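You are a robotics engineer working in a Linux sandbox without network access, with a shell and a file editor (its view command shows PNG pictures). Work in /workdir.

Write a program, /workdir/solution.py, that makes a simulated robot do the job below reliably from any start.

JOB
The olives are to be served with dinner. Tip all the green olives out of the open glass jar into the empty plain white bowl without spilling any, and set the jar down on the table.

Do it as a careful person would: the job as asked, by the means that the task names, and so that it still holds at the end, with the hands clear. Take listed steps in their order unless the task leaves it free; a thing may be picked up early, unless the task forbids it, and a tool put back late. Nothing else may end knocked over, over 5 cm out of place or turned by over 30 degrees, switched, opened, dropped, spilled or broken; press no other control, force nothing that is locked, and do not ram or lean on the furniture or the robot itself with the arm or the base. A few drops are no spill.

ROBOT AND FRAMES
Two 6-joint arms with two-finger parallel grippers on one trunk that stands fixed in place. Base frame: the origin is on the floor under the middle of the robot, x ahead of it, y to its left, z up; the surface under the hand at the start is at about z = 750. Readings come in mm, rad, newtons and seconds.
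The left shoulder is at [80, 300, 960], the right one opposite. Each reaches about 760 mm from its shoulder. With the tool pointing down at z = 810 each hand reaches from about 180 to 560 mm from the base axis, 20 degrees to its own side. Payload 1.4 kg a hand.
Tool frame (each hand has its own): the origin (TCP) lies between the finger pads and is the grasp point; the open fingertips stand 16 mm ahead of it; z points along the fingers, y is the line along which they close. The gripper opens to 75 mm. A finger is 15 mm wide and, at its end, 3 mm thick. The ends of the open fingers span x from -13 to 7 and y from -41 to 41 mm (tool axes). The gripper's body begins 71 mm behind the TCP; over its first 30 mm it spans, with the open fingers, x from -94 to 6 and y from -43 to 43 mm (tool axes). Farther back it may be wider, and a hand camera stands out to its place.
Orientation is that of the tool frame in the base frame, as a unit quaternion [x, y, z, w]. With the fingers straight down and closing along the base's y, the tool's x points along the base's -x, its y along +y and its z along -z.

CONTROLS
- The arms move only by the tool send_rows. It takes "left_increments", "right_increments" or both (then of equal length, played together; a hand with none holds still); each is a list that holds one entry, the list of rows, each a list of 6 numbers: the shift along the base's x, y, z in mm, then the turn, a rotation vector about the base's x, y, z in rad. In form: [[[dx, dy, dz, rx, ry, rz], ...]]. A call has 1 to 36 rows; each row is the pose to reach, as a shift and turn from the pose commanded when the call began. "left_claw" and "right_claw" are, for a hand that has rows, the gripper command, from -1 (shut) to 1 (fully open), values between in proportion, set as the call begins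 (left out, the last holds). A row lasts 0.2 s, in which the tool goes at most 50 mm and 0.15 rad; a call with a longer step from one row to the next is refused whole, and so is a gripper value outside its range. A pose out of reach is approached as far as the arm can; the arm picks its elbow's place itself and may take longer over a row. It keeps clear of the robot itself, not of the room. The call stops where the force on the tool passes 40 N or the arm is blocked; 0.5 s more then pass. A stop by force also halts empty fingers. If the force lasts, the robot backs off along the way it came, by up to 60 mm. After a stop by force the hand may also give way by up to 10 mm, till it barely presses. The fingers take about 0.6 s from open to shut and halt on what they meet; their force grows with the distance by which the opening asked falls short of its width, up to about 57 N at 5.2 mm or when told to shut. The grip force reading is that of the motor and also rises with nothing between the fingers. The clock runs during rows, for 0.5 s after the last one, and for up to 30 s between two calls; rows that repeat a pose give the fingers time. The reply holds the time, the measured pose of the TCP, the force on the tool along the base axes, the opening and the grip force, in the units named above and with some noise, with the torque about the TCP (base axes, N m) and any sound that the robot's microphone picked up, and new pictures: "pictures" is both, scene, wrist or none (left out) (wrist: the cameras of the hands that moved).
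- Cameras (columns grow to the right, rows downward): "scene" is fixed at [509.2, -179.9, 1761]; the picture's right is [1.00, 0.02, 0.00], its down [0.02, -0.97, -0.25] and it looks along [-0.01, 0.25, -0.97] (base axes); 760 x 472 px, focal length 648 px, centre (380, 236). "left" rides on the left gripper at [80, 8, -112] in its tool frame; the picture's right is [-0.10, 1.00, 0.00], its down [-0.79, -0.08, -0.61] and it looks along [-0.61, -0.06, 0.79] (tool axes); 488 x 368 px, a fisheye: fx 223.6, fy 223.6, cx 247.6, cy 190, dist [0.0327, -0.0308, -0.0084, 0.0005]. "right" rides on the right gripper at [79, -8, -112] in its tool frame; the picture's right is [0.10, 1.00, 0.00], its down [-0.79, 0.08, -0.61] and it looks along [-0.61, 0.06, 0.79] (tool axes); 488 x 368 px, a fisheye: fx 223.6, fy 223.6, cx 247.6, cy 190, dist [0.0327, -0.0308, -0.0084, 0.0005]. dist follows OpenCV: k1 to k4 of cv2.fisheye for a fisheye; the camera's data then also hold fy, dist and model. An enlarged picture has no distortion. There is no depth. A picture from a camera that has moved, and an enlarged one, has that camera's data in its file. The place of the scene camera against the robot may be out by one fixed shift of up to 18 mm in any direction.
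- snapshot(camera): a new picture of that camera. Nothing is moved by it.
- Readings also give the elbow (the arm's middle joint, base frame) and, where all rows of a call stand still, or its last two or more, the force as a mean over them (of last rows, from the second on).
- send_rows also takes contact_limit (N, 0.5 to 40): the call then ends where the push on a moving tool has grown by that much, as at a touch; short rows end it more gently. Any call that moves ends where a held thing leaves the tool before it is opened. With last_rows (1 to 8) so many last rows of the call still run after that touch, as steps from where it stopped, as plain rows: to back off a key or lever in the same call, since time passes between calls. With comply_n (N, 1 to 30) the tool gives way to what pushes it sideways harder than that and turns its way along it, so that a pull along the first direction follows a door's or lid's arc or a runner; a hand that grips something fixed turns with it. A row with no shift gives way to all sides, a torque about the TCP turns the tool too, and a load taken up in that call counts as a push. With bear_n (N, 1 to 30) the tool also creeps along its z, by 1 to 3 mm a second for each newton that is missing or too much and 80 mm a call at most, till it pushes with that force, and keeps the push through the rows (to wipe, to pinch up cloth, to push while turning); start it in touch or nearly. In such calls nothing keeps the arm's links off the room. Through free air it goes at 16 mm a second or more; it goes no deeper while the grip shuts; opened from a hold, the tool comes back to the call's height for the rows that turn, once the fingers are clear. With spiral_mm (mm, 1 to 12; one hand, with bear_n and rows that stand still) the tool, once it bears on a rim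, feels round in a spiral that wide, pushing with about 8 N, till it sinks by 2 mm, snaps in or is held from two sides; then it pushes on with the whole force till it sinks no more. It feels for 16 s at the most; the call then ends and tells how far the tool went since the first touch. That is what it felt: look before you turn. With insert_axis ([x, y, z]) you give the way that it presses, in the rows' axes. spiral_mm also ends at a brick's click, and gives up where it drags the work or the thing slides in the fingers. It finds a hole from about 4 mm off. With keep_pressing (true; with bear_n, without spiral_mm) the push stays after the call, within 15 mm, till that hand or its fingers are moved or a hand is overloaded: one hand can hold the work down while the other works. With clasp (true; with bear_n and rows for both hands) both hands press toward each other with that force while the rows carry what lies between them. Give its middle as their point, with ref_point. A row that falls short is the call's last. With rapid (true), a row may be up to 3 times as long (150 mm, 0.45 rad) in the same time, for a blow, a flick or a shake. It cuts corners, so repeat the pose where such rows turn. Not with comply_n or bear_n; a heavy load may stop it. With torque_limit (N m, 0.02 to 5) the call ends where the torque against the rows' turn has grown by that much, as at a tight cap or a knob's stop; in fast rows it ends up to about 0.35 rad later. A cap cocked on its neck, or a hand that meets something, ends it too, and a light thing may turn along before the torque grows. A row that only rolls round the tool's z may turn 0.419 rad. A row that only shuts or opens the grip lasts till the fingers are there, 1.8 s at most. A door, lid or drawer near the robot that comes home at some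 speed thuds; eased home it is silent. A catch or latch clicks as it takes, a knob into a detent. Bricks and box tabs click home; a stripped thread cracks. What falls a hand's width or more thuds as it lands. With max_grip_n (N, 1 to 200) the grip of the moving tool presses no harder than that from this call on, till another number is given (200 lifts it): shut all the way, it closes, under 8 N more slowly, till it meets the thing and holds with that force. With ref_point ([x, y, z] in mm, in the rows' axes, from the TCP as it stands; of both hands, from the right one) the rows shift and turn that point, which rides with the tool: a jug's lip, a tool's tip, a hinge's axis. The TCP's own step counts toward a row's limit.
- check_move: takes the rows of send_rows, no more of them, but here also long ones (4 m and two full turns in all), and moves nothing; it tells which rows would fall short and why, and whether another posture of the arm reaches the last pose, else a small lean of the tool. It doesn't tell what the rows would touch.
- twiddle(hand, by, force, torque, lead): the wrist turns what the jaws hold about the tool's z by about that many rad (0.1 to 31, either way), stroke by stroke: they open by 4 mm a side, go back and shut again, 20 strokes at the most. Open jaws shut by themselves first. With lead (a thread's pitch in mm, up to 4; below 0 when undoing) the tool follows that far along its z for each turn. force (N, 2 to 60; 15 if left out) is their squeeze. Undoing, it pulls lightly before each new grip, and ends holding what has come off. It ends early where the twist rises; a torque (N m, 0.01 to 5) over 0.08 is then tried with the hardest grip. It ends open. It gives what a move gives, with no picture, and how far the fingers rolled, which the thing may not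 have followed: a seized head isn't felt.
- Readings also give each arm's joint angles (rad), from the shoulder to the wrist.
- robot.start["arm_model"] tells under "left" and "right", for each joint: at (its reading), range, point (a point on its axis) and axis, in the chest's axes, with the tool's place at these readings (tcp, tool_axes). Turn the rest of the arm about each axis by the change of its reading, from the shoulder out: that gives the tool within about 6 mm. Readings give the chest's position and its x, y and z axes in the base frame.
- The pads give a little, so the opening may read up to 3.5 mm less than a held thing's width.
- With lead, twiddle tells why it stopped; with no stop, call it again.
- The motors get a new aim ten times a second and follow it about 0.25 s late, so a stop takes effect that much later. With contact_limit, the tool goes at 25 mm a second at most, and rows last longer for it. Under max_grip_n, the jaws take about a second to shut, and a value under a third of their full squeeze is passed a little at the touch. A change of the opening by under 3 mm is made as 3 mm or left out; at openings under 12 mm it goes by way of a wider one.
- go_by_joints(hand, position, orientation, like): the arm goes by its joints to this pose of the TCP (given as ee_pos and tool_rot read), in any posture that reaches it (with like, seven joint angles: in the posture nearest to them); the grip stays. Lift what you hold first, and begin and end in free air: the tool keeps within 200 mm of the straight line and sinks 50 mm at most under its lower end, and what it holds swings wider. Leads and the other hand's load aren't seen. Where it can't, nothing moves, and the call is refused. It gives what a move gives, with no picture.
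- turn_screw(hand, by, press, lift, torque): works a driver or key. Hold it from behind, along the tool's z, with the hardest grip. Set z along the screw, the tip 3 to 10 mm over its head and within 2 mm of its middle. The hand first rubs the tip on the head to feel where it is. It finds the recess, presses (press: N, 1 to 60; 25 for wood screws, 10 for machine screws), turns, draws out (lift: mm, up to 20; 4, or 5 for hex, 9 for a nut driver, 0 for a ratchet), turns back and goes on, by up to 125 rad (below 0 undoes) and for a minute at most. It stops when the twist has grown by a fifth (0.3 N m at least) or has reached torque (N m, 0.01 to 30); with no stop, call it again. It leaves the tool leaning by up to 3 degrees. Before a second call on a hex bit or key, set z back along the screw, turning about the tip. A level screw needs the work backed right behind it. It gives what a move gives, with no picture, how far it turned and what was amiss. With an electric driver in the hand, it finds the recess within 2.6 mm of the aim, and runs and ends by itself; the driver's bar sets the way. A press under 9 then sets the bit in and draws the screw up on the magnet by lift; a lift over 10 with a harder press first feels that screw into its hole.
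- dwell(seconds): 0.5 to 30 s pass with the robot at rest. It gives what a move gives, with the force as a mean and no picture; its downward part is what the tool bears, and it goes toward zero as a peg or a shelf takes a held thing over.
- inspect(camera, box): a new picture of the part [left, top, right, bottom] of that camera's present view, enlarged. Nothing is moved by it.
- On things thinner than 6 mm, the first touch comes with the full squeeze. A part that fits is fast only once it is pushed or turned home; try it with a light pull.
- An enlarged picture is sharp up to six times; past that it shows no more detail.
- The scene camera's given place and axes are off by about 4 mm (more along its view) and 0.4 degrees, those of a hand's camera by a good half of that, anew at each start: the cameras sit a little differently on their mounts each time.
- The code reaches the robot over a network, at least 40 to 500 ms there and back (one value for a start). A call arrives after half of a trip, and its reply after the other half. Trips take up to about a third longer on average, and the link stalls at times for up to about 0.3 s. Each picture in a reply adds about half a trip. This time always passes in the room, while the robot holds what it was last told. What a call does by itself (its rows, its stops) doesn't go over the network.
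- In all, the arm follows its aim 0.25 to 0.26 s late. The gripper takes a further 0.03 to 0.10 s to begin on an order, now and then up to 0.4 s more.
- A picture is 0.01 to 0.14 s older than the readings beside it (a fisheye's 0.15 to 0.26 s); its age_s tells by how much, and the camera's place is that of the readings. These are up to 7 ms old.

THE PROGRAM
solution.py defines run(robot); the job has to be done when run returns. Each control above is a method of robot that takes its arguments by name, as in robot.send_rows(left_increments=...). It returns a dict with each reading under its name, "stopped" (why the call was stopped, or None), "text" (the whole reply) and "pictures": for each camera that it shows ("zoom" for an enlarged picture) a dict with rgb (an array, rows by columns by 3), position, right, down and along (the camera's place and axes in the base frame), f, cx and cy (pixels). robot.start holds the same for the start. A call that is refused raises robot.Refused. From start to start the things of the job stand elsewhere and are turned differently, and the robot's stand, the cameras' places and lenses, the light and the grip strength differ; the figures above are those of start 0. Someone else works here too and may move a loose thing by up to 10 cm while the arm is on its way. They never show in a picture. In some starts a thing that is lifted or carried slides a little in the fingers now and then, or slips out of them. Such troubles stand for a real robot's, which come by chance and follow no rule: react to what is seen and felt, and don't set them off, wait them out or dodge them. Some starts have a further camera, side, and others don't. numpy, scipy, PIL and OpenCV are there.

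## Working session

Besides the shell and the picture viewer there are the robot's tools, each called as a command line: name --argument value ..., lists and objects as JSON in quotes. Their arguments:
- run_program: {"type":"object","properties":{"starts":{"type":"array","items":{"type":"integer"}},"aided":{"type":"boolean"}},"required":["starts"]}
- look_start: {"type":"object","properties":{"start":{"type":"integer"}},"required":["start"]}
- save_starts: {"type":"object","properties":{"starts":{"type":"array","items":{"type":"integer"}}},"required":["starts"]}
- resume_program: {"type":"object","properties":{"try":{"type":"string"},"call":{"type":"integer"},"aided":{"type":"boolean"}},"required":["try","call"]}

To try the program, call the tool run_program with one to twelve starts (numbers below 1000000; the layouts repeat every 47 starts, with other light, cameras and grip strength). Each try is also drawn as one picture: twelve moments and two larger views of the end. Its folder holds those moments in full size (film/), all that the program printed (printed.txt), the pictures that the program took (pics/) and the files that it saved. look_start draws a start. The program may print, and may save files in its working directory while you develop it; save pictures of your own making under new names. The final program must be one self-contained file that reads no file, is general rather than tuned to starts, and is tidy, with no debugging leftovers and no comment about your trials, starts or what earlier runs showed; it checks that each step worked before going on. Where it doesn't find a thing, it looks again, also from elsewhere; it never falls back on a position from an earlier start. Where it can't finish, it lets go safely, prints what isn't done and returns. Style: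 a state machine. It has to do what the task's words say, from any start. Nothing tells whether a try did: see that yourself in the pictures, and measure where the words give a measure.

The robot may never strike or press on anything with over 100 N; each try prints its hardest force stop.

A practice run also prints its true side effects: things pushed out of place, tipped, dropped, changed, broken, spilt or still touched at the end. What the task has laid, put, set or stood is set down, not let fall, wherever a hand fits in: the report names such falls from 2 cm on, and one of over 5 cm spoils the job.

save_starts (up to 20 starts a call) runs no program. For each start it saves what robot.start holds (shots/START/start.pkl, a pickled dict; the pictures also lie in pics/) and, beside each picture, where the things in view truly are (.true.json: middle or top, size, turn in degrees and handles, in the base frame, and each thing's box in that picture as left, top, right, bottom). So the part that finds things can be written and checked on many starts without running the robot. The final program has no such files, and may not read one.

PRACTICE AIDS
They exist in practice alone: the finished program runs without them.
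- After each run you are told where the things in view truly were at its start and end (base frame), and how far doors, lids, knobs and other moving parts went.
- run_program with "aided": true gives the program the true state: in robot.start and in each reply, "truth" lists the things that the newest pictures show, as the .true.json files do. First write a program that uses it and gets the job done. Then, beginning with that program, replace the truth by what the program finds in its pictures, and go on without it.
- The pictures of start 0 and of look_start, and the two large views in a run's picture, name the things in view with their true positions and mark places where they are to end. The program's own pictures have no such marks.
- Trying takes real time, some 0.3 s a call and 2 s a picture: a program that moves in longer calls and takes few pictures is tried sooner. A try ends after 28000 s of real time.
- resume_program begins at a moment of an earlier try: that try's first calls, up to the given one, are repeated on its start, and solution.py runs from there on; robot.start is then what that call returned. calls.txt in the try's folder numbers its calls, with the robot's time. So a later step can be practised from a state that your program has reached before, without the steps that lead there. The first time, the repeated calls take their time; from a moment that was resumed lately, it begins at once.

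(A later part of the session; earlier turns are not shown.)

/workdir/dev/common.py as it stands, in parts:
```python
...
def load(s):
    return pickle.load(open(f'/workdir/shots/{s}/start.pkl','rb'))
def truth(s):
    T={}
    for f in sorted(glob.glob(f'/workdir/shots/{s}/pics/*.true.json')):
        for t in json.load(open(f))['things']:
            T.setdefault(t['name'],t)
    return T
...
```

```bash
cd /workdir && sed -n '/^def grasp2/,$p' solution.py | tail -n +18; echo ------; cat dev/p2.py; echo -----; cat dev/common.py dev/sh.py; ls runs; ls runs/023_start2 runs/021_start2
```

```text
def run(robot):
    T={t['name']:t for t in robot.start['truth']}
    J=np.array(T['jar of green olives']['centre'])
    L=H3(robot,'left');K=L.K
    BWT=(85,-75,-95)
    def jl(q0,q1,step=0.1):
        n=int(np.abs(q1-q0).sum()/step)+2;return [K.fk(q0+(q1-q0)*k/n) for k in range(1,n+1)]
    L.go(L.p+[0,0,100],L.R)
    L.rows(jl(K.ik(L.p,L.R),K.ik(*place(K,np.zeros(3),np.array([J[0],J[1],960]),BWT)),0.14))
    for pt,h in (((-16,0,5),121),((-16,0,5),124),((-10,0,9),121),((-24,0,-3),121),((-16,0,5),118),((-35,0,-14),121)):
        pt=np.array(pt,float)
        J=np.array(jar(robot.snapshot(camera='left'))[0])
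        P=lambda h,bwt=BWT:place(K,pt,np.array([J[0]-2,J[1]-1,750.+h]),bwt)
        L.exact(*P(145),n=2);L.exact(*P(h),n=4,tol=0.8,v=5)
        L.go(L.p,L.R,claw=-1,hold=4);p,R=L.read();out=['%s h %.1f gap %.1f f %.0f'%(pt,(p+R@pt)[2]-750,L.last['left_finger_gap'],L.last['left_gripper_force'])]
        robot.inspect(camera='left',box=[150,130,330,310])
        L.at=UP@R;L.com=pt-62*L.at;L.goal=p,R;L.W=6.5;L.Wc=0
        r=L.to(p+[0,0,40],R,v=5,n=6,hold=0);out.append('up %d %.1f'%(jar(r)[1],r['left_finger_gap']))
        for w in (-55,-40,-25,-10,-75):
            r=L.carry(jl(K.ik(*L.goal),K.ik(*P(h+40,(85,w,-95)))),hold=6,adapt=False);out.append('| %d: %d %.1f'%(w+75,jar(r)[1],r['left_finger_gap']))
            if w>-75 and w+75-jar(r)[1]>9:
                r=L.carry(jl(K.ik(*L.goal),K.ik(*P(h+40,(85,w-jar(r)[1],-95)))),hold=2,adapt=False);out.append('back %d'%jar(r)[1]);break
        print(*out)
        g,R=L.goal;low=jar(r)[2][0]-750
        L.to(g-[0,0,low],R,v=5,adapt=False);L.to(*L.goal,W1=0,n=8,adapt=False)
        L.go(L.p,L.R,claw=1,hold=3);L.go(L.p+[0,0,50],L.R)
        L.rows(jl(K.ik(L.p,L.R),K.ik(*P(160))))
------
import sys; sys.path.insert(0,'/workdir/dev')
from kin import *
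np.set_printoptions(suppress=True,precision=1,linewidth=170)
K=Kin('left');STIFF=np.array([80,80,80,12.5,10,10.])*1000
def levers(q,pt):
    def z(q):
        p,R=K.fk(q);return (p+R@pt)[2]
    return np.array([(z(q+1e-4*e)-z(q))/1e-4 for e in np.eye(6)])
def pose(r,g,t,phi,z):
    h=np.array([np.cos(g),np.sin(g),0]);R=rotv(h*t)@tool_R(g,phi,np.pi)
    return K.base*[1,1,0]+[r,0,z]-10*h,R
phi=np.radians(15);at=np.array([np.cos(phi),0,-np.sin(phi)]);com=-68*at
print('      ',' '.join('%4d'%g for g in range(-100,21,5)))
for r in (400,480,560,600,640,700,760):
    print('r',r)
    for t,z in ((0,885),(0,980),(30,970),(60,930),(90,890),(110,885),(130,885),(150,885),(175,895)):
        row=[]
        for g in range(-100,21,5):
            p,R=pose(r,np.radians(g),np.radians(t),phi,z);q=K.ik(p,R)
            if np.isnan(q[0]) or q[2]<0.55: row.append('   .');continue
            qc=q+6.5*levers(q,com)/STIFF
            bad=[i+1 for i in (3,4,5) if abs(qc[i])>(0,0,0,1.48,1.45,1.92)[i]]
            row.append('  j%d'%bad[0] if bad else '%4d'%(1000*Rot.from_matrix(K.fk(qc)[1]@R.T).magnitude()))
        print('%6d'%t,' '.join(row))
-----
import pickle,json,glob,os,numpy as np,cv2
def load(s):
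    return pickle.load(open(f'/workdir/shots/{s}/start.pkl','rb'))
def truth(s):
    T={}
    for f in sorted(glob.glob(f'/workdir/shots/{s}/pics/*.true.json')):
        for t in json.load(open(f))['things']:
            T.setdefault(t['name'],t)
    return T
def starts(): return sorted(int(x) for x in os.listdir('/workdir/shots'))
def sheet(ims,cols,path,w=None):
    if w: ims=[cv2.resize(i,(w,int(i.shape[0]*w/i.shape[1])),interpolation=cv2.INTER_AREA) for i in ims]
    H=max(i.shape[0] for i in ims);W=max(i.shape[1] for i in ims)
    rows=(len(ims)+cols-1)//cols
    S=np.zeros((rows*H,cols*W,3),np.uint8)
    for k,i in enumerate(ims):
        S[k//cols*H:k//cols*H+i.shape[0],k%cols*W:k%cols*W+i.shape[1]]=i
    cv2.imwrite(path,S[:,:,::-1])
def pic(path):
    c=json.load(open(path+'.json'))
    c={k:(np.array(v) if isinstance(v,list) else v) for k,v in c.items()}
    c['rgb']=cv2.imread(path+'.png')[:,:,::-1].copy();return c
def project(c,P):
    d=(np.asarray(P,float)-c['position'])@np.array([c['right'],c['down'],c['along']]).T
    x,y,z=d[...,0],d[...,1],d[...,2]
    if c.get('model')=='fisheye':
        r=np.hypot(x,y)+1e-9;t=np.arctan2(r,z);k=c['dist'];t2=np.minimum(t,1.35)**2
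        s=t*(1+t2*(k[0]+t2*(k[1]+t2*(k[2]+t2*k[3]))))/r
    else:
        s=1/np.maximum(z,1e-3)
        if c.get('model')=='radial':
            k=c['dist'];r2=np.minimum((x*x+y*y)*s*s,1.5);s=s*(1+r2*(k[0]+r2*(k[1]+r2*k[4])))
    return np.stack([c['cx']+c['f']*x*s,c['cy']+c.get('fy',c['f'])*y*s],-1)
def circle(c,r,z,n=72):
    a=np.linspace(0,2*np.pi,n,endpoint=False);return np.stack([c[0]+r*np.cos(a),c[1]+r*np.sin(a),np.full(n,z)],1)
def dots(im,uv,s=1,col=(255,0,255)):
    for u in np.reshape(uv,(-1,2)):
        if np.all(np.abs(u)<1e4): cv2.circle(im,(int(round(u[0]*s)),int(round(u[1]*s))),1,col,-1)
import sys,cv2,os
sys.path.insert(0,'/workdir/dev')
from common import *
out,cols,w=sys.argv[1],int(sys.argv[2]),int(sys.argv[3])
ims=[]
for f in sys.argv[4:]:
    i=cv2.imread(f)[:,:,::-1].copy()
    if w: i=cv2.resize(i,(w,int(i.shape[0]*w/i.shape[1])),interpolation=cv2.INTER_AREA if w<i.shape[1] else cv2.INTER_CUBIC)
    cv2.putText(i,f.replace('runs/','').replace('/pics/',' ')[:-4],(4,14),0,0.45,(255,0,255),1);ims.append(i)
sheet(ims,cols,'/workdir/view/'+out+'.png')
004_start0
005_start0
006_start0
007_start0
007_start1
007_start2
008_start0
009_start0
010_start0
011_start0
012_start0
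013_start0
014_start0
015_start0
016_start0
017_start0
018_start0
019_start2
020_start2
021_start2
022_start2
023_start2
runs/021_start2:
calls.txt
data.txt
film
film.png
log.txt
pics
printed.txt
solution.py
state.txt

runs/023_start2:
calls.txt
data.txt
film
film.png
log.txt
pics
printed.txt
solution.py
```

```bash
cd /workdir && cat runs/021_start2/log.txt | cut -c1-260; echo; cat runs/023_start2/log.txt | cut -c1-260; cat runs/023_start2/printed.txt | cut -c1-250
```

```text
 t 44.5 p [ 421.8 -259.6  896.2] err [ 1.8  0.4 -3.8] [-0.4  0.8 -0.1] q [-13.5  20.4 111.2  45.2  60.8 -85.6] F [6.9, -1.9, -1.5] gap 75.1 0.1 ([484.0, 98.0, 905.0], 1, [837.0, 972.0])
carry t 48.5 W 5.77 p [447.5 -76.6 982.3] err [-1.6  0.1  6.3] q [-25.6  58.   57.1  52.7 -76.2 -98.1] dq [-0.1 -0.4  0.2  0.  -1.2 -0.1] F None gap 66.3 ([453.0, -78.0, 912.0], 5, [840.0, 984.0]) None
carry t 53.6 W 5.82 p [461.9 -83.7 971.9] err [-0.7 -0.6 -0.3] q [-25.6  60.   56.4  33.8 -75.4 -85.5] dq [-0.1  0.2 -0.  -0.  -0.4 -0.5] F [4.27, -0.87, -5.1] gap 66.3 ([497.0, -97.0, 912.0], 35, [824.0, 1000.0]) None
carry t 59.4 W 5.67 p [464.7 -84.3 908.7] err [-1.8 -0.3  1. ] q [-25.6  60.9  70.4  -0.4 -72.1 -75.4] dq [-0.1 -0.2  0.1  0.9 -0.1 -0.4] F [0.38, 0.04, -4.17] gap 66.3 ([520.0, -105.0, 874.0], 64, [792.0, 956.0]) None
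carry t 65.5 W 6.46 p [455.9 -79.9 883.9] err [-0.5 -0.2 -4.7] q [-25.7  60.4  85.8 -39.7 -69.4 -75.7] dq [-0.1  0.2  0.3  0.9  0.6 -0.7] F [0.52, -0.27, -4.83] gap 66.3 ([518.0, -101.0, 875.0], 88, [814.0, 936.0]) None
carry t 70.2 W 7.08 p [452.5 -77.6 885.2] err [ 0.8  0.5 -3.6] q [-25.7  58.2  87.7 -39.6 -69.4 -64.7] dq [0.1 0.1 0.1 1.1 0.6 0.3] F [-1.15, 0.08, -6.04] gap 66.0 ([513.0, -102.0, 888.0], 98, [820.0, 956.0]) None
carry t 74.4 W 6.57 p [451.  -77.5 891.3] err [ 1.5 -0.3  3. ] q [-25.9  56.7  88.6 -40.2 -69.7 -59.2] dq [ 0.  -0.5 -0.1  0.6  0.3  0.8] F [0.66, -0.18, -5.36] gap 64.9 ([505.0, -113.0, 898.0], 101, [827.0, 969.0]) None
carry t 78.6 W 6.59 p [449.6 -76.  887.3] err [ 2.2  0.3 -0.1] q [-25.9  56.2  89.7 -40.4 -69.6 -54.7] dq [ 0.1 -0.1 -0.2  0.7  0.4  0.3] F [-0.13, 0.21, -5.07] gap 64.9 ([502.0, -112.0, 898.0], 104, [825.0, 972.0]) None
carry t 82.7 W 6.84 p [446.7 -74.7 884.6] err [ 1.3  0.6 -1.5] q [-26.   55.2  91.  -40.2 -69.6 -48.9] dq [ 0.1 -0.2 -0.   1.3  0.4  1.1] F [-0.23, 0.22, -6.13] gap 64.9 ([497.0, -111.0, 900.0], 109, [824.0, 977.0]) None
carry t 86.8 W 6.91 p [445.5 -73.7 883.9] err [ 2.   0.6 -0.4] q [-26.   54.5  92.3 -41.5 -69.7 -44.3] dq [ 0.1 -0.1 -0.1  0.4  0.3  0.7] F [-0.24, 0.16, -5.96] gap 64.9 ([494.0, -110.0, 905.0], 113, [826.0, 984.0]) None
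carry t 91.0 W 6.61 p [443.6 -72.3 883.9] err [1.9 1.  1.7] q [-26.1  53.5  93.8 -42.4 -69.6 -39.9] dq [ 0.2 -0.4  0.2  0.1  0.4  0.1] F [0.03, 0.22, -5.17] gap 64.9 ([489.0, -109.0, 909.0], 117, [828.0, 990.0]) None
carry t 95.2 W 5.72 p [443.1 -72.8 884.8] err [ 2.9 -0.6  5.1] q [-26.3  52.6  94.8 -43.4 -69.7 -34.4] dq [ 0.  -0.5 -0.2 -0.3  0.3  0.6] F [0.5, -0.33, -4.88] gap 64.9 ([484.0, -110.0, 915.0], 122, [833.0, 997.0]) None
carry t 99.3 W 6.21 p [439.  -69.9 874.1] err [ 0.1  1.  -2.8] q [-26.3  52.6  96.5 -43.5 -69.7 -29.7] dq [0.1 0.1 0.2 0.4 0.3 0.3] F [1.17, -0.56, -5.88] gap 64.9 ([478.0, -107.0, 907.0], 124, [825.0, 989.0]) None
carry t 103.5 W 5.84 p [440.7 -69.8 875.8] err [ 2.8 -0.2  2.1] q [-26.4  51.9  97.3 -44.3 -69.8 -24.4] dq [ 0.1 -0.2 -0.4  0.3  0.2  0.6] F [3.37, -1.75, -6.2] gap 64.9 ([475.0, -107.0, 913.0], 128, [831.0, 995.0]) None
carry t 107.6 W 5.36 p [439.1 -68.1 872.9] err [1.9 0.1 2.7] q [-26.4  51.3  98.9 -45.7 -69.7 -19.9] dq [ 0.1 -0.3 -0.  -0.2  0.3  0.1] F [0.12, -0.24, -4.54] gap 64.9 ([469.0, -105.0, 913.0], 131, [832.0, 994.0]) None
carry t 111.8 W 5.00 p [438.8 -66.7 866.5] err [ 1.9 -0.1  2. ] q [-26.4  51.3 100.2 -46.6 -69.6 -14.5] dq [ 0.  -0.3 -0.   0.2  0.4  0.5] F [0.43, -0.46, -4.4] gap 64.6 ([464.0, -104.0, 910.0], 134, [830.0, 989.0]) None
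carry t 115.9 W 4.89 p [438.6 -65.2 862.6] err [ 1.5 -0.4  0.6] q [-26.4  51.2 101.3 -47.9 -69.7 -10. ] dq [ 0.  -0.  -0.  -0.3  0.3 -0. ] F [1.13, -0.66, -4.02] gap 64.6 ([459.0, -102.0, 908.0], 137, [831.0, 985.0]) None
carry t 120.7 W 4.61 p [440.2 -61.9 863.3] err [ 0.3 -1.   1.6] q [-26.3  49.6 103.8 -48.8 -69.5  -0.1] dq [-0.1 -0.3  0.2 -0.4  0.5 -0.1] F [2.2, -1.1, -4.03] gap 64.6 ([450.0, -99.0, 912.0], 141, [829.0, 996.0]) None
carry t 125.4 W 4.70 p [446.4 -58.5 860.4] err [-0.8 -0.3 -0.5] q [-26.   49.1 104.7 -48.2 -69.5  10.2] dq [-0.1 -0.3  0.3  0.6  0.5  0.2] F [0.2, -0.25, -3.77] gap 64.6 ([447.0, -94.0, 911.0], 143, [824.0, 998.0]) None
clock: 125.4
left_ee_pos: [446.4, -58.5, 860.4]
left_tool_rot: [0.531, 0.515, -0.518, 0.43]
left_contact_force: [-0.5, 0.9, -4.3]
left_mean force: [0.2, -0.25, -3.77]
left_moment: [0.12, -0.02, -0.02]
left_finger_gap: 64.6
left_gripper_force: 53.6
left_joint angles: [0.454, 0.859, 0.0, 1.826, -0.843, 0.354, -0.176]
left_elbow: [258.1, 204.1, 1133.1]
right_ee_pos: [419.6, -259.3, 897.6]
right_tool_rot: [-0.519, 0.688, 0.31, 0.402]
right_contact_force: [2.0, -0.9, -0.9]
right_mean force: [1.1, -0.64, -0.36]
right_moment: [-0.08, 0.02, -0.01]
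right_finger_gap: 75.1
right_gripper_force: 0.1
right_joint angles: [-0.237, 0.346, 0.0, 1.951, 0.789, 0.508, -1.497]
right_elbow: [167.0, -325.9, 1208.0]
left joints allow a turn about the tool's z of: [1.92, -2.269]
chest position: [0.0, -0.1, 960.0]
chest axes: [[1.0, 0.0, -0.0001], [0.0, 1.0, 0.0], [0.0001, 0.0, 1.0]]

   exact [-0.6 -0.6 -0.9]
   exact [-1.2  0.3 -2.5]
   exact [ 1.8 -0.1  0.6]
   exact [-2.   0.1 -1.2]
   exact [ 1.3 -0.4  1.2]
carry t 22.8 W 6.67 p [483.5  97.9 928.1] err [-0.5  0.5 -1. ] q [ -4.   47.5  89.   38.8 -74.9 -94.6] dq [ 0.1  0.2 -0.1  0.5  0.   0.3] F None gap 64.6 ([484.0, 99.0, 854.0], 1, [787.0, 921.0]) None
carry t 26.7 W 6.67 p [482.1  91.5 930.4] err [-0.4 -0.5  3.4] q [ -6.1  41.6  85.   48.6 -56.3 -94.5] dq [ 0.1  0.2 -0.3  0.4 -1.3  0.5] F [1.98, 0.37, -5.41] gap 64.6 ([482.0, 107.0, 857.0], 11, [781.0, 933.0]) None
carry t 30.3 W 6.67 p [481.2  88.4 925.8] err [-0.5  0.3  0.7] q [ -9.3  39.5  79.5  56.1 -40.2 -94.8] dq [ 0.1 -0.1  0.1  0.1 -0.2  0.2] F [-1.19, 0.22, -5.11] gap 63.9 ([482.0, 109.0, 853.0], 12, [776.0, 931.0]) None
carry t 32.8 W 6.67 p [482.3  91.4 929.1] err [-0.   0.2  2.4] q [ -6.8  40.4  84.3  49.9 -51.5 -94.7] dq [-0.  -0.5  0.   0.1  0.5  0.3] F None gap 63.9 ([481.0, 97.0, 855.0], 1, [787.0, 922.0]) None
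carry t 35.7 W 6.67 p [484.1  91.1 892.8] err [ 1.8 -0.1  3.1] q [ -6.8  44.1  86.8  43.5 -51.5 -94.7] dq [-0.1 -0.4 -0.4  0.1  0.5  0.3] F None gap 63.9 ([483.0, 97.0, 818.0], 1, [750.0, 886.0]) None
carry t 38.6 W 0.00 p [482.   91.5 890.3] err [-0.3  0.3  0.6] q [ -6.8  44.2  87.   43.9 -51.4 -94.4] dq [-0.1 -0.2 -0.3  0.5  0.6  0.6] F [0.08, 0.24, 1.72] gap 63.9 ([481.0, 97.0, 817.0], 1, [749.0, 885.0]) None
   exact [ 0.6  0.8 -1.1]
   exact [-2.8 -0.3 -3.4]
   exact [-1.3  0.3 -3.1]
   exact [-0.2 -0.3 -1.2]
   exact [-1.5  0.2  0.1]
carry t 58.7 W 6.75 p [476.2  97.7 929.9] err [-1.2 -0.1 -1.4] q [ -4.1  46.3  90.5  40.1 -74.8 -94.3] dq [-0.   0.5 -0.6  1.7  0.   1.4] F None gap 62.6 ([476.0, 99.0, 852.0], 0, [785.0, 919.0]) None
carry t 62.7 W 6.75 p [475.6  91.2 934.9] err [-1.9 -0.8  4.9] q [ -6.2  40.1  86.6  48.9 -56.3 -94.4] dq [ 0.  -0.1 -0.2  0.9 -1.3  0.6] F [-1.38, -0.07, -4.97] gap 62.9 ([480.0, 117.0, 860.0], 19, [778.0, 942.0]) None
carry t 66.2 W 6.75 p [476.8  86.4 932.3] err [ 0.1 -1.7  4.2] q [ -9.4  38.4  80.4  56.2 -41.1 -95. ] dq [ 0.   0.  -0.4  0.4 -1.1  0. ] F [1.2, 0.19, -4.85] gap 62.9 ([484.0, 131.0, 866.0], 34, [778.0, 954.0]) None
carry t 69.7 W 6.75 p [474.7  84.1 926.1] err [-0.8 -0.8  0.8] q [-13.7  38.3  73.9  63.  -25.6 -95. ] dq [ 0.   0.1 -0.1  0.2 -0.6 -0. ] F [-1.66, 0.19, -5.88] gap 62.9 ([487.0, 142.0, 873.0], 49, [785.0, 961.0]) None
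carry t 73.3 W 6.75 p [473.3  81.8 925.7] err [-0.6 -0.9  3.9] q [-18.8  38.9  67.5  68.6 -10.4 -94.9] dq [ 0.  -0.1 -0.6  0.7 -0.4  0.1] F [-3.18, 0.93, -5.93] gap 62.9 ([492.0, 149.0, 886.0], 61, [803.0, 970.0]) None
carry t 80.6 W 6.75 p [478.6  96.9 936. ] err [ 0.6 -0.8  5.3] q [ -4.2  46.1  89.9  39.3 -75.6 -93.8] dq [-0.1  0.  -1.   1.4 -0.6  1.2] F [1.97, 0.8, -4.9] gap 62.9 ([481.0, 93.0, 855.0], 4, [785.0, 924.0]) None
carry t 83.4 W 6.75 p [477.8  96.8 901.1] err [-0.2 -0.9  5.4] q [ -4.2  50.5  91.2  33.6 -75.7 -94. ] dq [-0.1 -0.2 -0.6  1.1 -0.7  1. ] F None gap 62.6 ([481.0, 96.0, 817.0], 2, [749.0, 885.0]) None
carry t 86.3 W 0.00 p [477.4  97.  898.8] err [-0.6 -0.7  3.1] q [ -4.2  50.6  91.8  32.9 -75.8 -95.2] dq [-0.1 -0.1 -0.   0.3 -0.8 -0.2] F [-0.66, -0.42, 2.21] gap 62.6 ([479.0, 96.0, 817.0], 1, [750.0, 884.0]) None
   exact [ 0.7 -0.2 -1.2]
   exact [-0.8  0.6 -1.1]
   exact [-2.1  0.1 -3.6]
   exact [ 4.3 -0.   3.7]
   exact [-3.5 -0.3 -2.2]
carry t 105.5 W 6.41 p [473.  100.9 922.8] err [-1.6 -0.1  0.5] q [ -3.7  47.   92.   38.6 -75.8 -93.7] dq [-0.   0.2 -0.2  1.3 -0.3  0.7] F None gap 64.3 ([474.0, 96.0, 856.0], 0, [789.0, 923.0]) None
carry t 109.4 W 6.41 p [476.6  96.2 927.8] err [-0.3 -0.5  3.5] q [ -5.6  40.1  88.2  46.8 -55.9 -94.9] dq [ 0.1 -0.1 -0.1  0.2 -0.9  0.1] F [1.23, 0.38, -4.82] gap 64.3 ([480.0, 114.0, 862.0], 20, [780.0, 945.0]) None
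carry t 113.2 W 6.41 p [475.3  92.6 924.9] err [-1.1 -0.6  0.6] q [ -8.8  38.   82.4  54.9 -40.5 -94.8] dq [ 0.   0.   0.1  0.2 -0.5  0.2] F [-1.67, 0.2, -5.95] gap 62.9 ([480.0, 119.0, 859.0], 25, [774.0, 945.0]) None
carry t 116.7 W 6.41 p [475.6  98.7 925.8] err [-1.4 -0.3  1.9] q [ -4.4  42.6  90.8  42.1 -64.8 -94.5] dq [-0.1 -0.3 -0.1  0.9  0.2  0.5] F None gap 62.9 ([477.0, 96.0, 856.0], 1, [789.0, 924.0]) None
carry t 119.6 W 6.41 p [477.5  98.3 887.2] err [ 0.5 -0.7  2.3] q [ -4.4  47.2  92.5  34.8 -64.8 -95. ] dq [-0.1 -0.4 -0.  -0.1  0.2  0. ] F None gap 62.9 ([480.0, 96.0, 818.0], 2, [750.0, 886.0]) None
carry t 122.6 W 0.00 p [477.3  99.1 884.6] err [ 0.3  0.1 -0.3] q [ -4.3  47.5  92.5  35.2 -64.7 -95.4] dq [ 0.  -0.1 -0.1  0.3  0.3 -0.4] F [-0.63, -0.16, 1.83] gap 62.9 ([479.0, 97.0, 817.0], 1, [750.0, 884.0]) None
   exact [ 1.4 -1.2 -0.5]
   exact [-0.3  1.1 -1.7]
   exact [ 0.2 -0.5  1.3]
   exact [-1.   0.5 -1.2]
   exact [ 0.6 -0.3  0.8]
carry t 141.7 W 6.52 p [478.2  87.1 934.3] err [ 0.9  0.3 -0.1] q [ -5.5  47.   88.1  40.8 -74.9 -93.8] dq [ 0.1  0.5 -1.1  1.5  0.1  1.3] F None gap 62.9 ([480.0, 97.0, 855.0], 1, [788.0, 922.0]) None
carry t 145.6 W 6.52 p [473.7  79.4 931. ] err [-1.6 -0.5  2. ] q [ -7.8  41.2  85.4  49.  -56.1 -94.8] dq [ 0.1  0.2 -0.   0.6 -1.1  0.2] F [-0.46, 0.3, -6.17] gap 62.9 ([477.0, 115.0, 859.0], 19, [776.0, 941.0]) None
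carry t 149.2 W 6.52 p [473.3  75.5 925.8] err [-0.7 -0.5  1.6] q [-11.   39.5  79.7  56.1 -40.8 -94.8] dq [ 0.1  0.2 -0.2  0.5 -0.8  0.2] F [-3.99, 0.21, -6.37] gap 62.9 ([481.0, 127.0, 865.0], 34, [776.0, 953.0]) None
carry t 152.7 W 6.52 p [472.1  75.3 915.6] err [-0.3  1.8 -2.9] q [-15.4  39.5  73.5  62.4 -23.9 -94.8] dq [-0.1  0.4 -0.4  0.6  1.1  0.2] F [1.83, -0.23, -4.96] gap 62.9 ([477.0, 98.0, 842.0], 3, [773.0, 911.0]) None
carry t 154.6 W 6.52 p [472.8  76.7 914.9] err [ 0.1  2.8 -4.8] q [-14.5  39.4  75.   61.1 -26.4 -95. ] dq [-0.1  0.3 -0.2  0.4  1.6 -0. ] F None gap 62.9 ([477.0, 96.0, 841.0], 1, [773.0, 908.0]) None
carry t 157.0 W 6.52 p [474.5  76.4 898.1] err [1.8 2.5 1.4] q [-14.5  40.   78.   56.6 -26.3 -95. ] dq [-0.1 -0.4 -0.4  0.4  1.7  0. ] F None gap 62.9 ([479.0, 95.0, 824.0], 2, [756.0, 892.0]) None
carry t 159.9 W 0.00 p [471.1  77.9 889.8] err [-1.6  4.  -6.9] q [-14.4  40.7  78.7  56.5 -26.3 -94.9] dq [-0.   0.3  0.3  0.3  1.7  0.1] F [2.62, -0.29, 0.78] gap 62.9 ([475.0, 97.0, 817.0], 1, [750.0, 884.0]) None
   exact [-0.6  0.3 -0.8]
   exact [-0.1  0.1 -1.1]
   exact [-0.6  0.2 -3. ]
   exact [ 0.  -0.   0.6]
carry t 180.3 W 0.32 p [478.4  98.3 961. ] err [ 3.9  0.8 34.8] q [ -4.1  44.2  90.9  36.5 -80.5 -95.1] dq [ 0.  -2.1 -0.9 -1.  -5.5 -0.8] F None gap 0.0 ([471.0, 100.0, 816.0], 0, [750.0, 883.0]) None
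carry t 184.3 W 0.32 p [475.4  91.4 925.7] err [ 2.  -0.6  1.7] q [ -6.4  39.9  88.   46.7 -54.6 -95.1] dq [-0.1 -0.  -0.7  0.3  0.4 -0.1] F [-0.16, -0.32, 0.31] gap 0.0 ([471.0, 100.0, 816.0], 0, [750.0, 883.0]) None
carry t 186.0 W 0.32 p [475.4  91.4 925.7] err [ 2.  -0.6  1.7] q [ -6.4  39.9  88.   46.7 -54.6 -95.1] dq [-0.1 -0.  -0.7  0.3  0.4 -0.1] F [0.18, 0.13, 0.14] gap 0.0 ([471.0, 100.0, 816.0], 0, [750.0, 883.0]) None
carry t 187.9 W 0.32 p [475.4  91.4 925.7] err [ 2.  -0.6  1.7] q [ -6.4  39.9  88.   46.7 -54.6 -95.1] dq [-0.1 -0.  -0.7  0.3  0.4 -0.1] F [0.18, -0.05, -0.16] gap 0.0 ([471.0, 100.0, 816.0], 0, [750.0, 883.0]) None
carry t 190.9 W 0.00 p [475.   91.8 925. ] err [ 1.6 -0.2  1. ] q [ -6.4  40.   88.   46.8 -54.5 -94.9] dq [-0.1  0.  -0.6  0.4  0.5  0.1] F [2.66, 0.17, 0.43] gap 0.0 ([471.0, 100.0, 816.0], 0, [750.0, 883.0]) None
   exact [ 2.2 -0.7  2.3]
   exact [ 0.4 -0.2 -3.6]
   exact [-0.2  0.2 -0.8]
   exact [ 1.9 -0.1  1.9]
   exact [ 2.2 -0.2  1.2]
   exact [ 1.   0.1 -0.3]
carry t 211.8 W 6.26 p [471.   76.9 942.1] err [3.6 0.3 1.3] q [ -6.9  44.2  90.8  37.6 -74.  -96.9] dq [ 0.1 -0.2 -0.4 -0.5  0.8 -0.9] F None gap 61.9 ([475.0, 101.0, 857.0], 1, [790.0, 925.0]) None
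carry t 215.8 W 6.26 p [466.   67.6 934.2] err [ 1.  -0.2  2.5] q [ -9.6  40.1  85.8  49.  -55.  -94.7] dq [-0.   0.  -0.7  0.6  0.   0.3] F [-2.27, -0.16, -5.26] gap 61.9 ([473.0, 117.0, 861.0], 20, [778.0, 944.0]) None
carry t 219.3 W 6.26 p [464.   63.9 925.5] err [1.  0.2 2.6] q [-12.9  38.9  80.4  56.1 -39.7 -94.6] dq [-0.   0.3 -1.2  1.3  0.3  0.4] F [-3.22, 0.29, -5.85] gap 61.9 ([476.0, 130.0, 867.0], 35, [779.0, 956.0]) None
carry t 222.8 W 6.26 p [462.2  61.6 915.2] err [ 1.4 -0.7  1.9] q [-17.1  38.6  75.6  60.7 -24.7 -94.5] dq [-0.1  0.3 -1.   0.6  0.3  0.5] F [-1.16, 0.16, -5.26] gap 61.9 ([481.0, 139.0, 875.0], 50, [787.0, 964.0]) None
carry t 226.2 W 6.26 p [461.5  65.5 906.6] err [2.7 2.  3. ] q [-21.9  38.5  71.9  64.2  -8.4 -94.5] dq [-0.2  0.1 -1.2  0.8  1.6  0.5] F [-1.21, 0.53, -4.97] gap 62.2 ([475.0, 97.0, 846.0], 4, [775.0, 916.0]) None
carry t 228.1 W 6.26 p [462.7  68.7 904.6] err [ 3.4  5.8 -1.5] q [-20.7  38.7  72.7  63.5 -10.7 -94.3] dq [-0.3  0.3 -1.1  0.8  3.3  0.7] F None gap 61.5 ([469.0, 82.0, 843.0], 19, [761.0, 925.0]) None
carry t 230.0 W 6.26 p [462.9  67.8 896. ] err [3.6 4.9 0.9] q [-20.8  38.8  74.6  61.2 -10.8 -94.5] dq [-0.3 -0.1 -1.   0.7  3.2  0.5] F None gap 61.5 ([469.0, 82.0, 835.0], 19, [753.0, 917.0]) None
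carry t 232.9 W 0.00 p [457.4  70.3 883.4] err [ -1.9   7.4 -11.7] q [-20.7  39.9  75.5  61.3 -10.9 -94.4] dq [-0.2  1.  -0.2  0.8  3.1  0.6] F [-1.11, 0.22, -2.09] gap 61.5 ([462.0, 85.0, 823.0], 19, [741.0, 904.0]) None
[-16.   0.   5.] h 122.4 gap 64.6 f 55 up 1 64.6 | 20: 11 64.6 | 35: 12 63.9 back 1
[-16.   0.   5.] h 124.6 gap 63.2 f 56 up 0 62.6 | 20: 19 62.9 | 35: 34 62.9 | 50: 49 62.9 | 65: 61 62.9 | 0: 4 62.9
[-10.   0.   9.] h 120.4 gap 64.6 f 55 up 0 64.3 | 20: 20 64.3 | 35: 25 62.9 back 1
[-24.   0.  -3.] h 122.0 gap 62.9 f 55 up 1 62.9 | 20: 19 62.9 | 35: 34 62.9 | 50: 3 62.9 back 1
STOP stopped in row 9 (left hand): the held thing left the tool; the commanded pose is now the measured one
[-16.   0.   5.] h 119.5 gap 64.6 f 55 up 0 0.0 | 20: 0 0.0 back 0
[-35.   0. -14.] h 120.7 gap 61.9 f 55 up 1 61.9 | 20: 20 61.9 | 35: 35 61.9 | 50: 50 61.9 | 65: 4 62.2 back 19
```

View /workdir/start0/pics/000_scene.png

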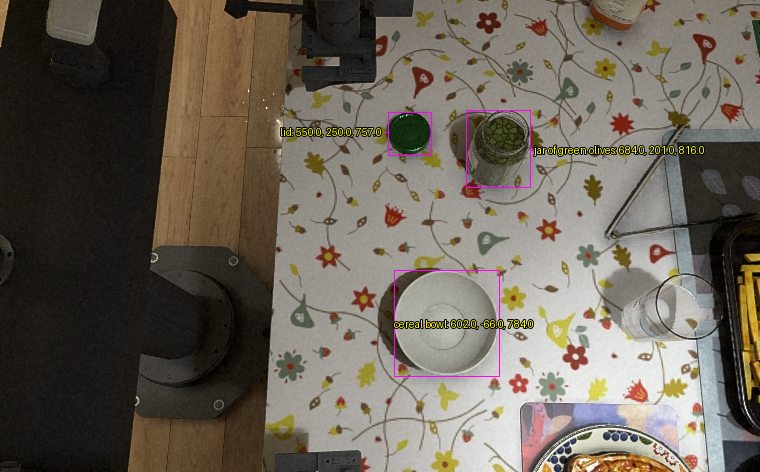

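```bash
cd /workdir && python3 - <<'E'
import sys; sys.path.insert(0,'dev')
from common import *
s=load(0)
print(s.keys())
print(json.dumps(s['arm_model']['left'],default=lambda o:o.tolist())[:1200])
print({k:v for k,v in s['pictures']['left'].items() if k!='rgb'})
print(truth(0)['jar of green olives'])
for f in sorted(glob.glob('runs/02[0-3]*/pics/*zoom*.json'))[:3]+sorted(glob.glob('runs/01[0]*/pics/*zoom*.json'))[:1]:
    c=json.load(open(f));print(f,c,cv2.imread(f[:-5]+'.png').shape if os.path.exists(f[:-5]+'.png') else '')
E
ls runs/021_start2/pics | head -30
```

```text
dict_keys(['stopped', 'text', 'clock', 'left_ee_pos', 'left_tool_rot', 'left_contact_force', 'left_moment', 'left_finger_gap', 'left_gripper_force', 'left_joint angles', 'left_elbow', 'right_ee_pos', 'right_tool_rot', 'right_contact_force', 'right_moment', 'right_finger_gap', 'right_gripper_force', 'right_joint angles', 'right_elbow', 'chest position', 'chest axes', 'pictures', 'arm_model'])
{"at": [-0.00489, 0.46513, 0.0, 1.62543, 1.04353, 1.57673, -0.00506], "range": [[-2.58309, 3.01942], [-1.53589, 2.05949], [0.0, 0.0], [0.03491, 3.05433], [-1.53589, 1.53589], [0.03491, 3.10669], [-2.05949, 2.05949]], "point": [[60.0, 300.0, -40.9], [80.0, 300.1, 0.0], [80.0, 300.1, 0.0], [198.4, 300.7, 236.0], [440.8, 301.8, 166.4], [480.9, 302.1, 92.7], [441.7, 302.1, 57.1]], "axis": [[0.0, 0.0, -1.0], [-0.0049, 1.0, 0.0], [0.0, 0.0, 0.0], [-0.0049, 1.0, 0.0], [-0.0049, 1.0, 0.0], [1.0, 0.0049, 0.0075], [-0.0075, -0.0059, 1.0]], "slides": [false, false, false, false, false, false, false], "tcp": [398.6, 302.8, -74.3], "tool_axes": [[-1.0, 0.0002, -0.0075], [0.0001, 1.0, 0.0059], [0.0075, 0.0059, -1.0]]}
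{'position': array([317.7, 309.8, 997.1]), 'right': array([0.0974, 0.9952, 0.0051]), 'down': array([ 0.7823, -0.0797,  0.6178]), 'along': array([ 0.6153, -0.0562, -0.7863]), 'f': 223.6, 'cx': 247.6, 'cy': 190.0, 'fy': 223.6, 'dist': array([ 0.0327, -0.0308, -0.0084,  0.0005]), 'model': 'fisheye', 'age_s': 0.167}
{'name': 'jar of green olives', 'centre': [684.0, 201.0, 816.0], 'size': [84.0, 84.0, 133.0], 'yaw': -161.0, 'tilt': 0, 'foot_top_z': [750.0, 883.0], 'box': [190, 255, 228, 292]}
runs/020_start2/pics/008_zoom.json {'position': [499.7, 252.9, 1033.4], 'right': [-0.996, -0.0096, -0.0882], 'down': [0.0472, 0.7849, -0.6178], 'along': [0.0751, -0.6196, -0.7814], 'f': 284.9, 'cx': 244.1, 'cy': 384.8, 'age_s': 0.199} (488, 488, 3)
runs/020_start2/pics/012_zoom.json {'position': [484.0, 193.4, 1019.0], 'right': [-0.9872, 0.1356, -0.0842], 'down': [0.1585, 0.7685, -0.6199], 'along': [-0.0193, -0.6253, -0.7802], 'f': 284.9, 'cx': 244.1, 'cy': 384.8, 'age_s': 0.198} (488, 488, 3)
runs/020_start2/pics/017_zoom.json {'position': [484.5, 189.5, 995.3], 'right': [-0.9856, 0.1444, -0.0881], 'down': [0.1677, 0.7657, -0.621], 'along': [-0.0222, -0.6268, -0.7789], 'f': 284.9, 'cx': 244.1, 'cy': 384.8, 'age_s': 0.223} (488, 488, 3)
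runs/010_start0/pics/005_zoom.json {'position': [500.5, 238.7, 824.9], 'right': [0.1577, 0.9832, 0.0919], 'down': [-0.5724, 0.0152, 0.8199], 'along': [0.8046, -0.1818, 0.5652], 'f': 284.9, 'cx': 244.1, 'cy': 384.8, 'age_s': 0.191} (488, 488, 3)
028_left.json
028_left.png
032_left.json
032_left.png
034_zoom.json
034_zoom.png
035_left.json
035_left.png
037_zoom.json
037_zoom.png
038_left.json
038_left.png
040_zoom.json
040_zoom.png
041_left.json
041_left.png
042_zoom.json
042_zoom.png
044_left.json
044_left.png
045_zoom.json
045_zoom.png
046_left.json
046_left.png
048_zoom.json
048_zoom.png
049_left.json
049_left.png
050_zoom.json
050_zoom.png
```

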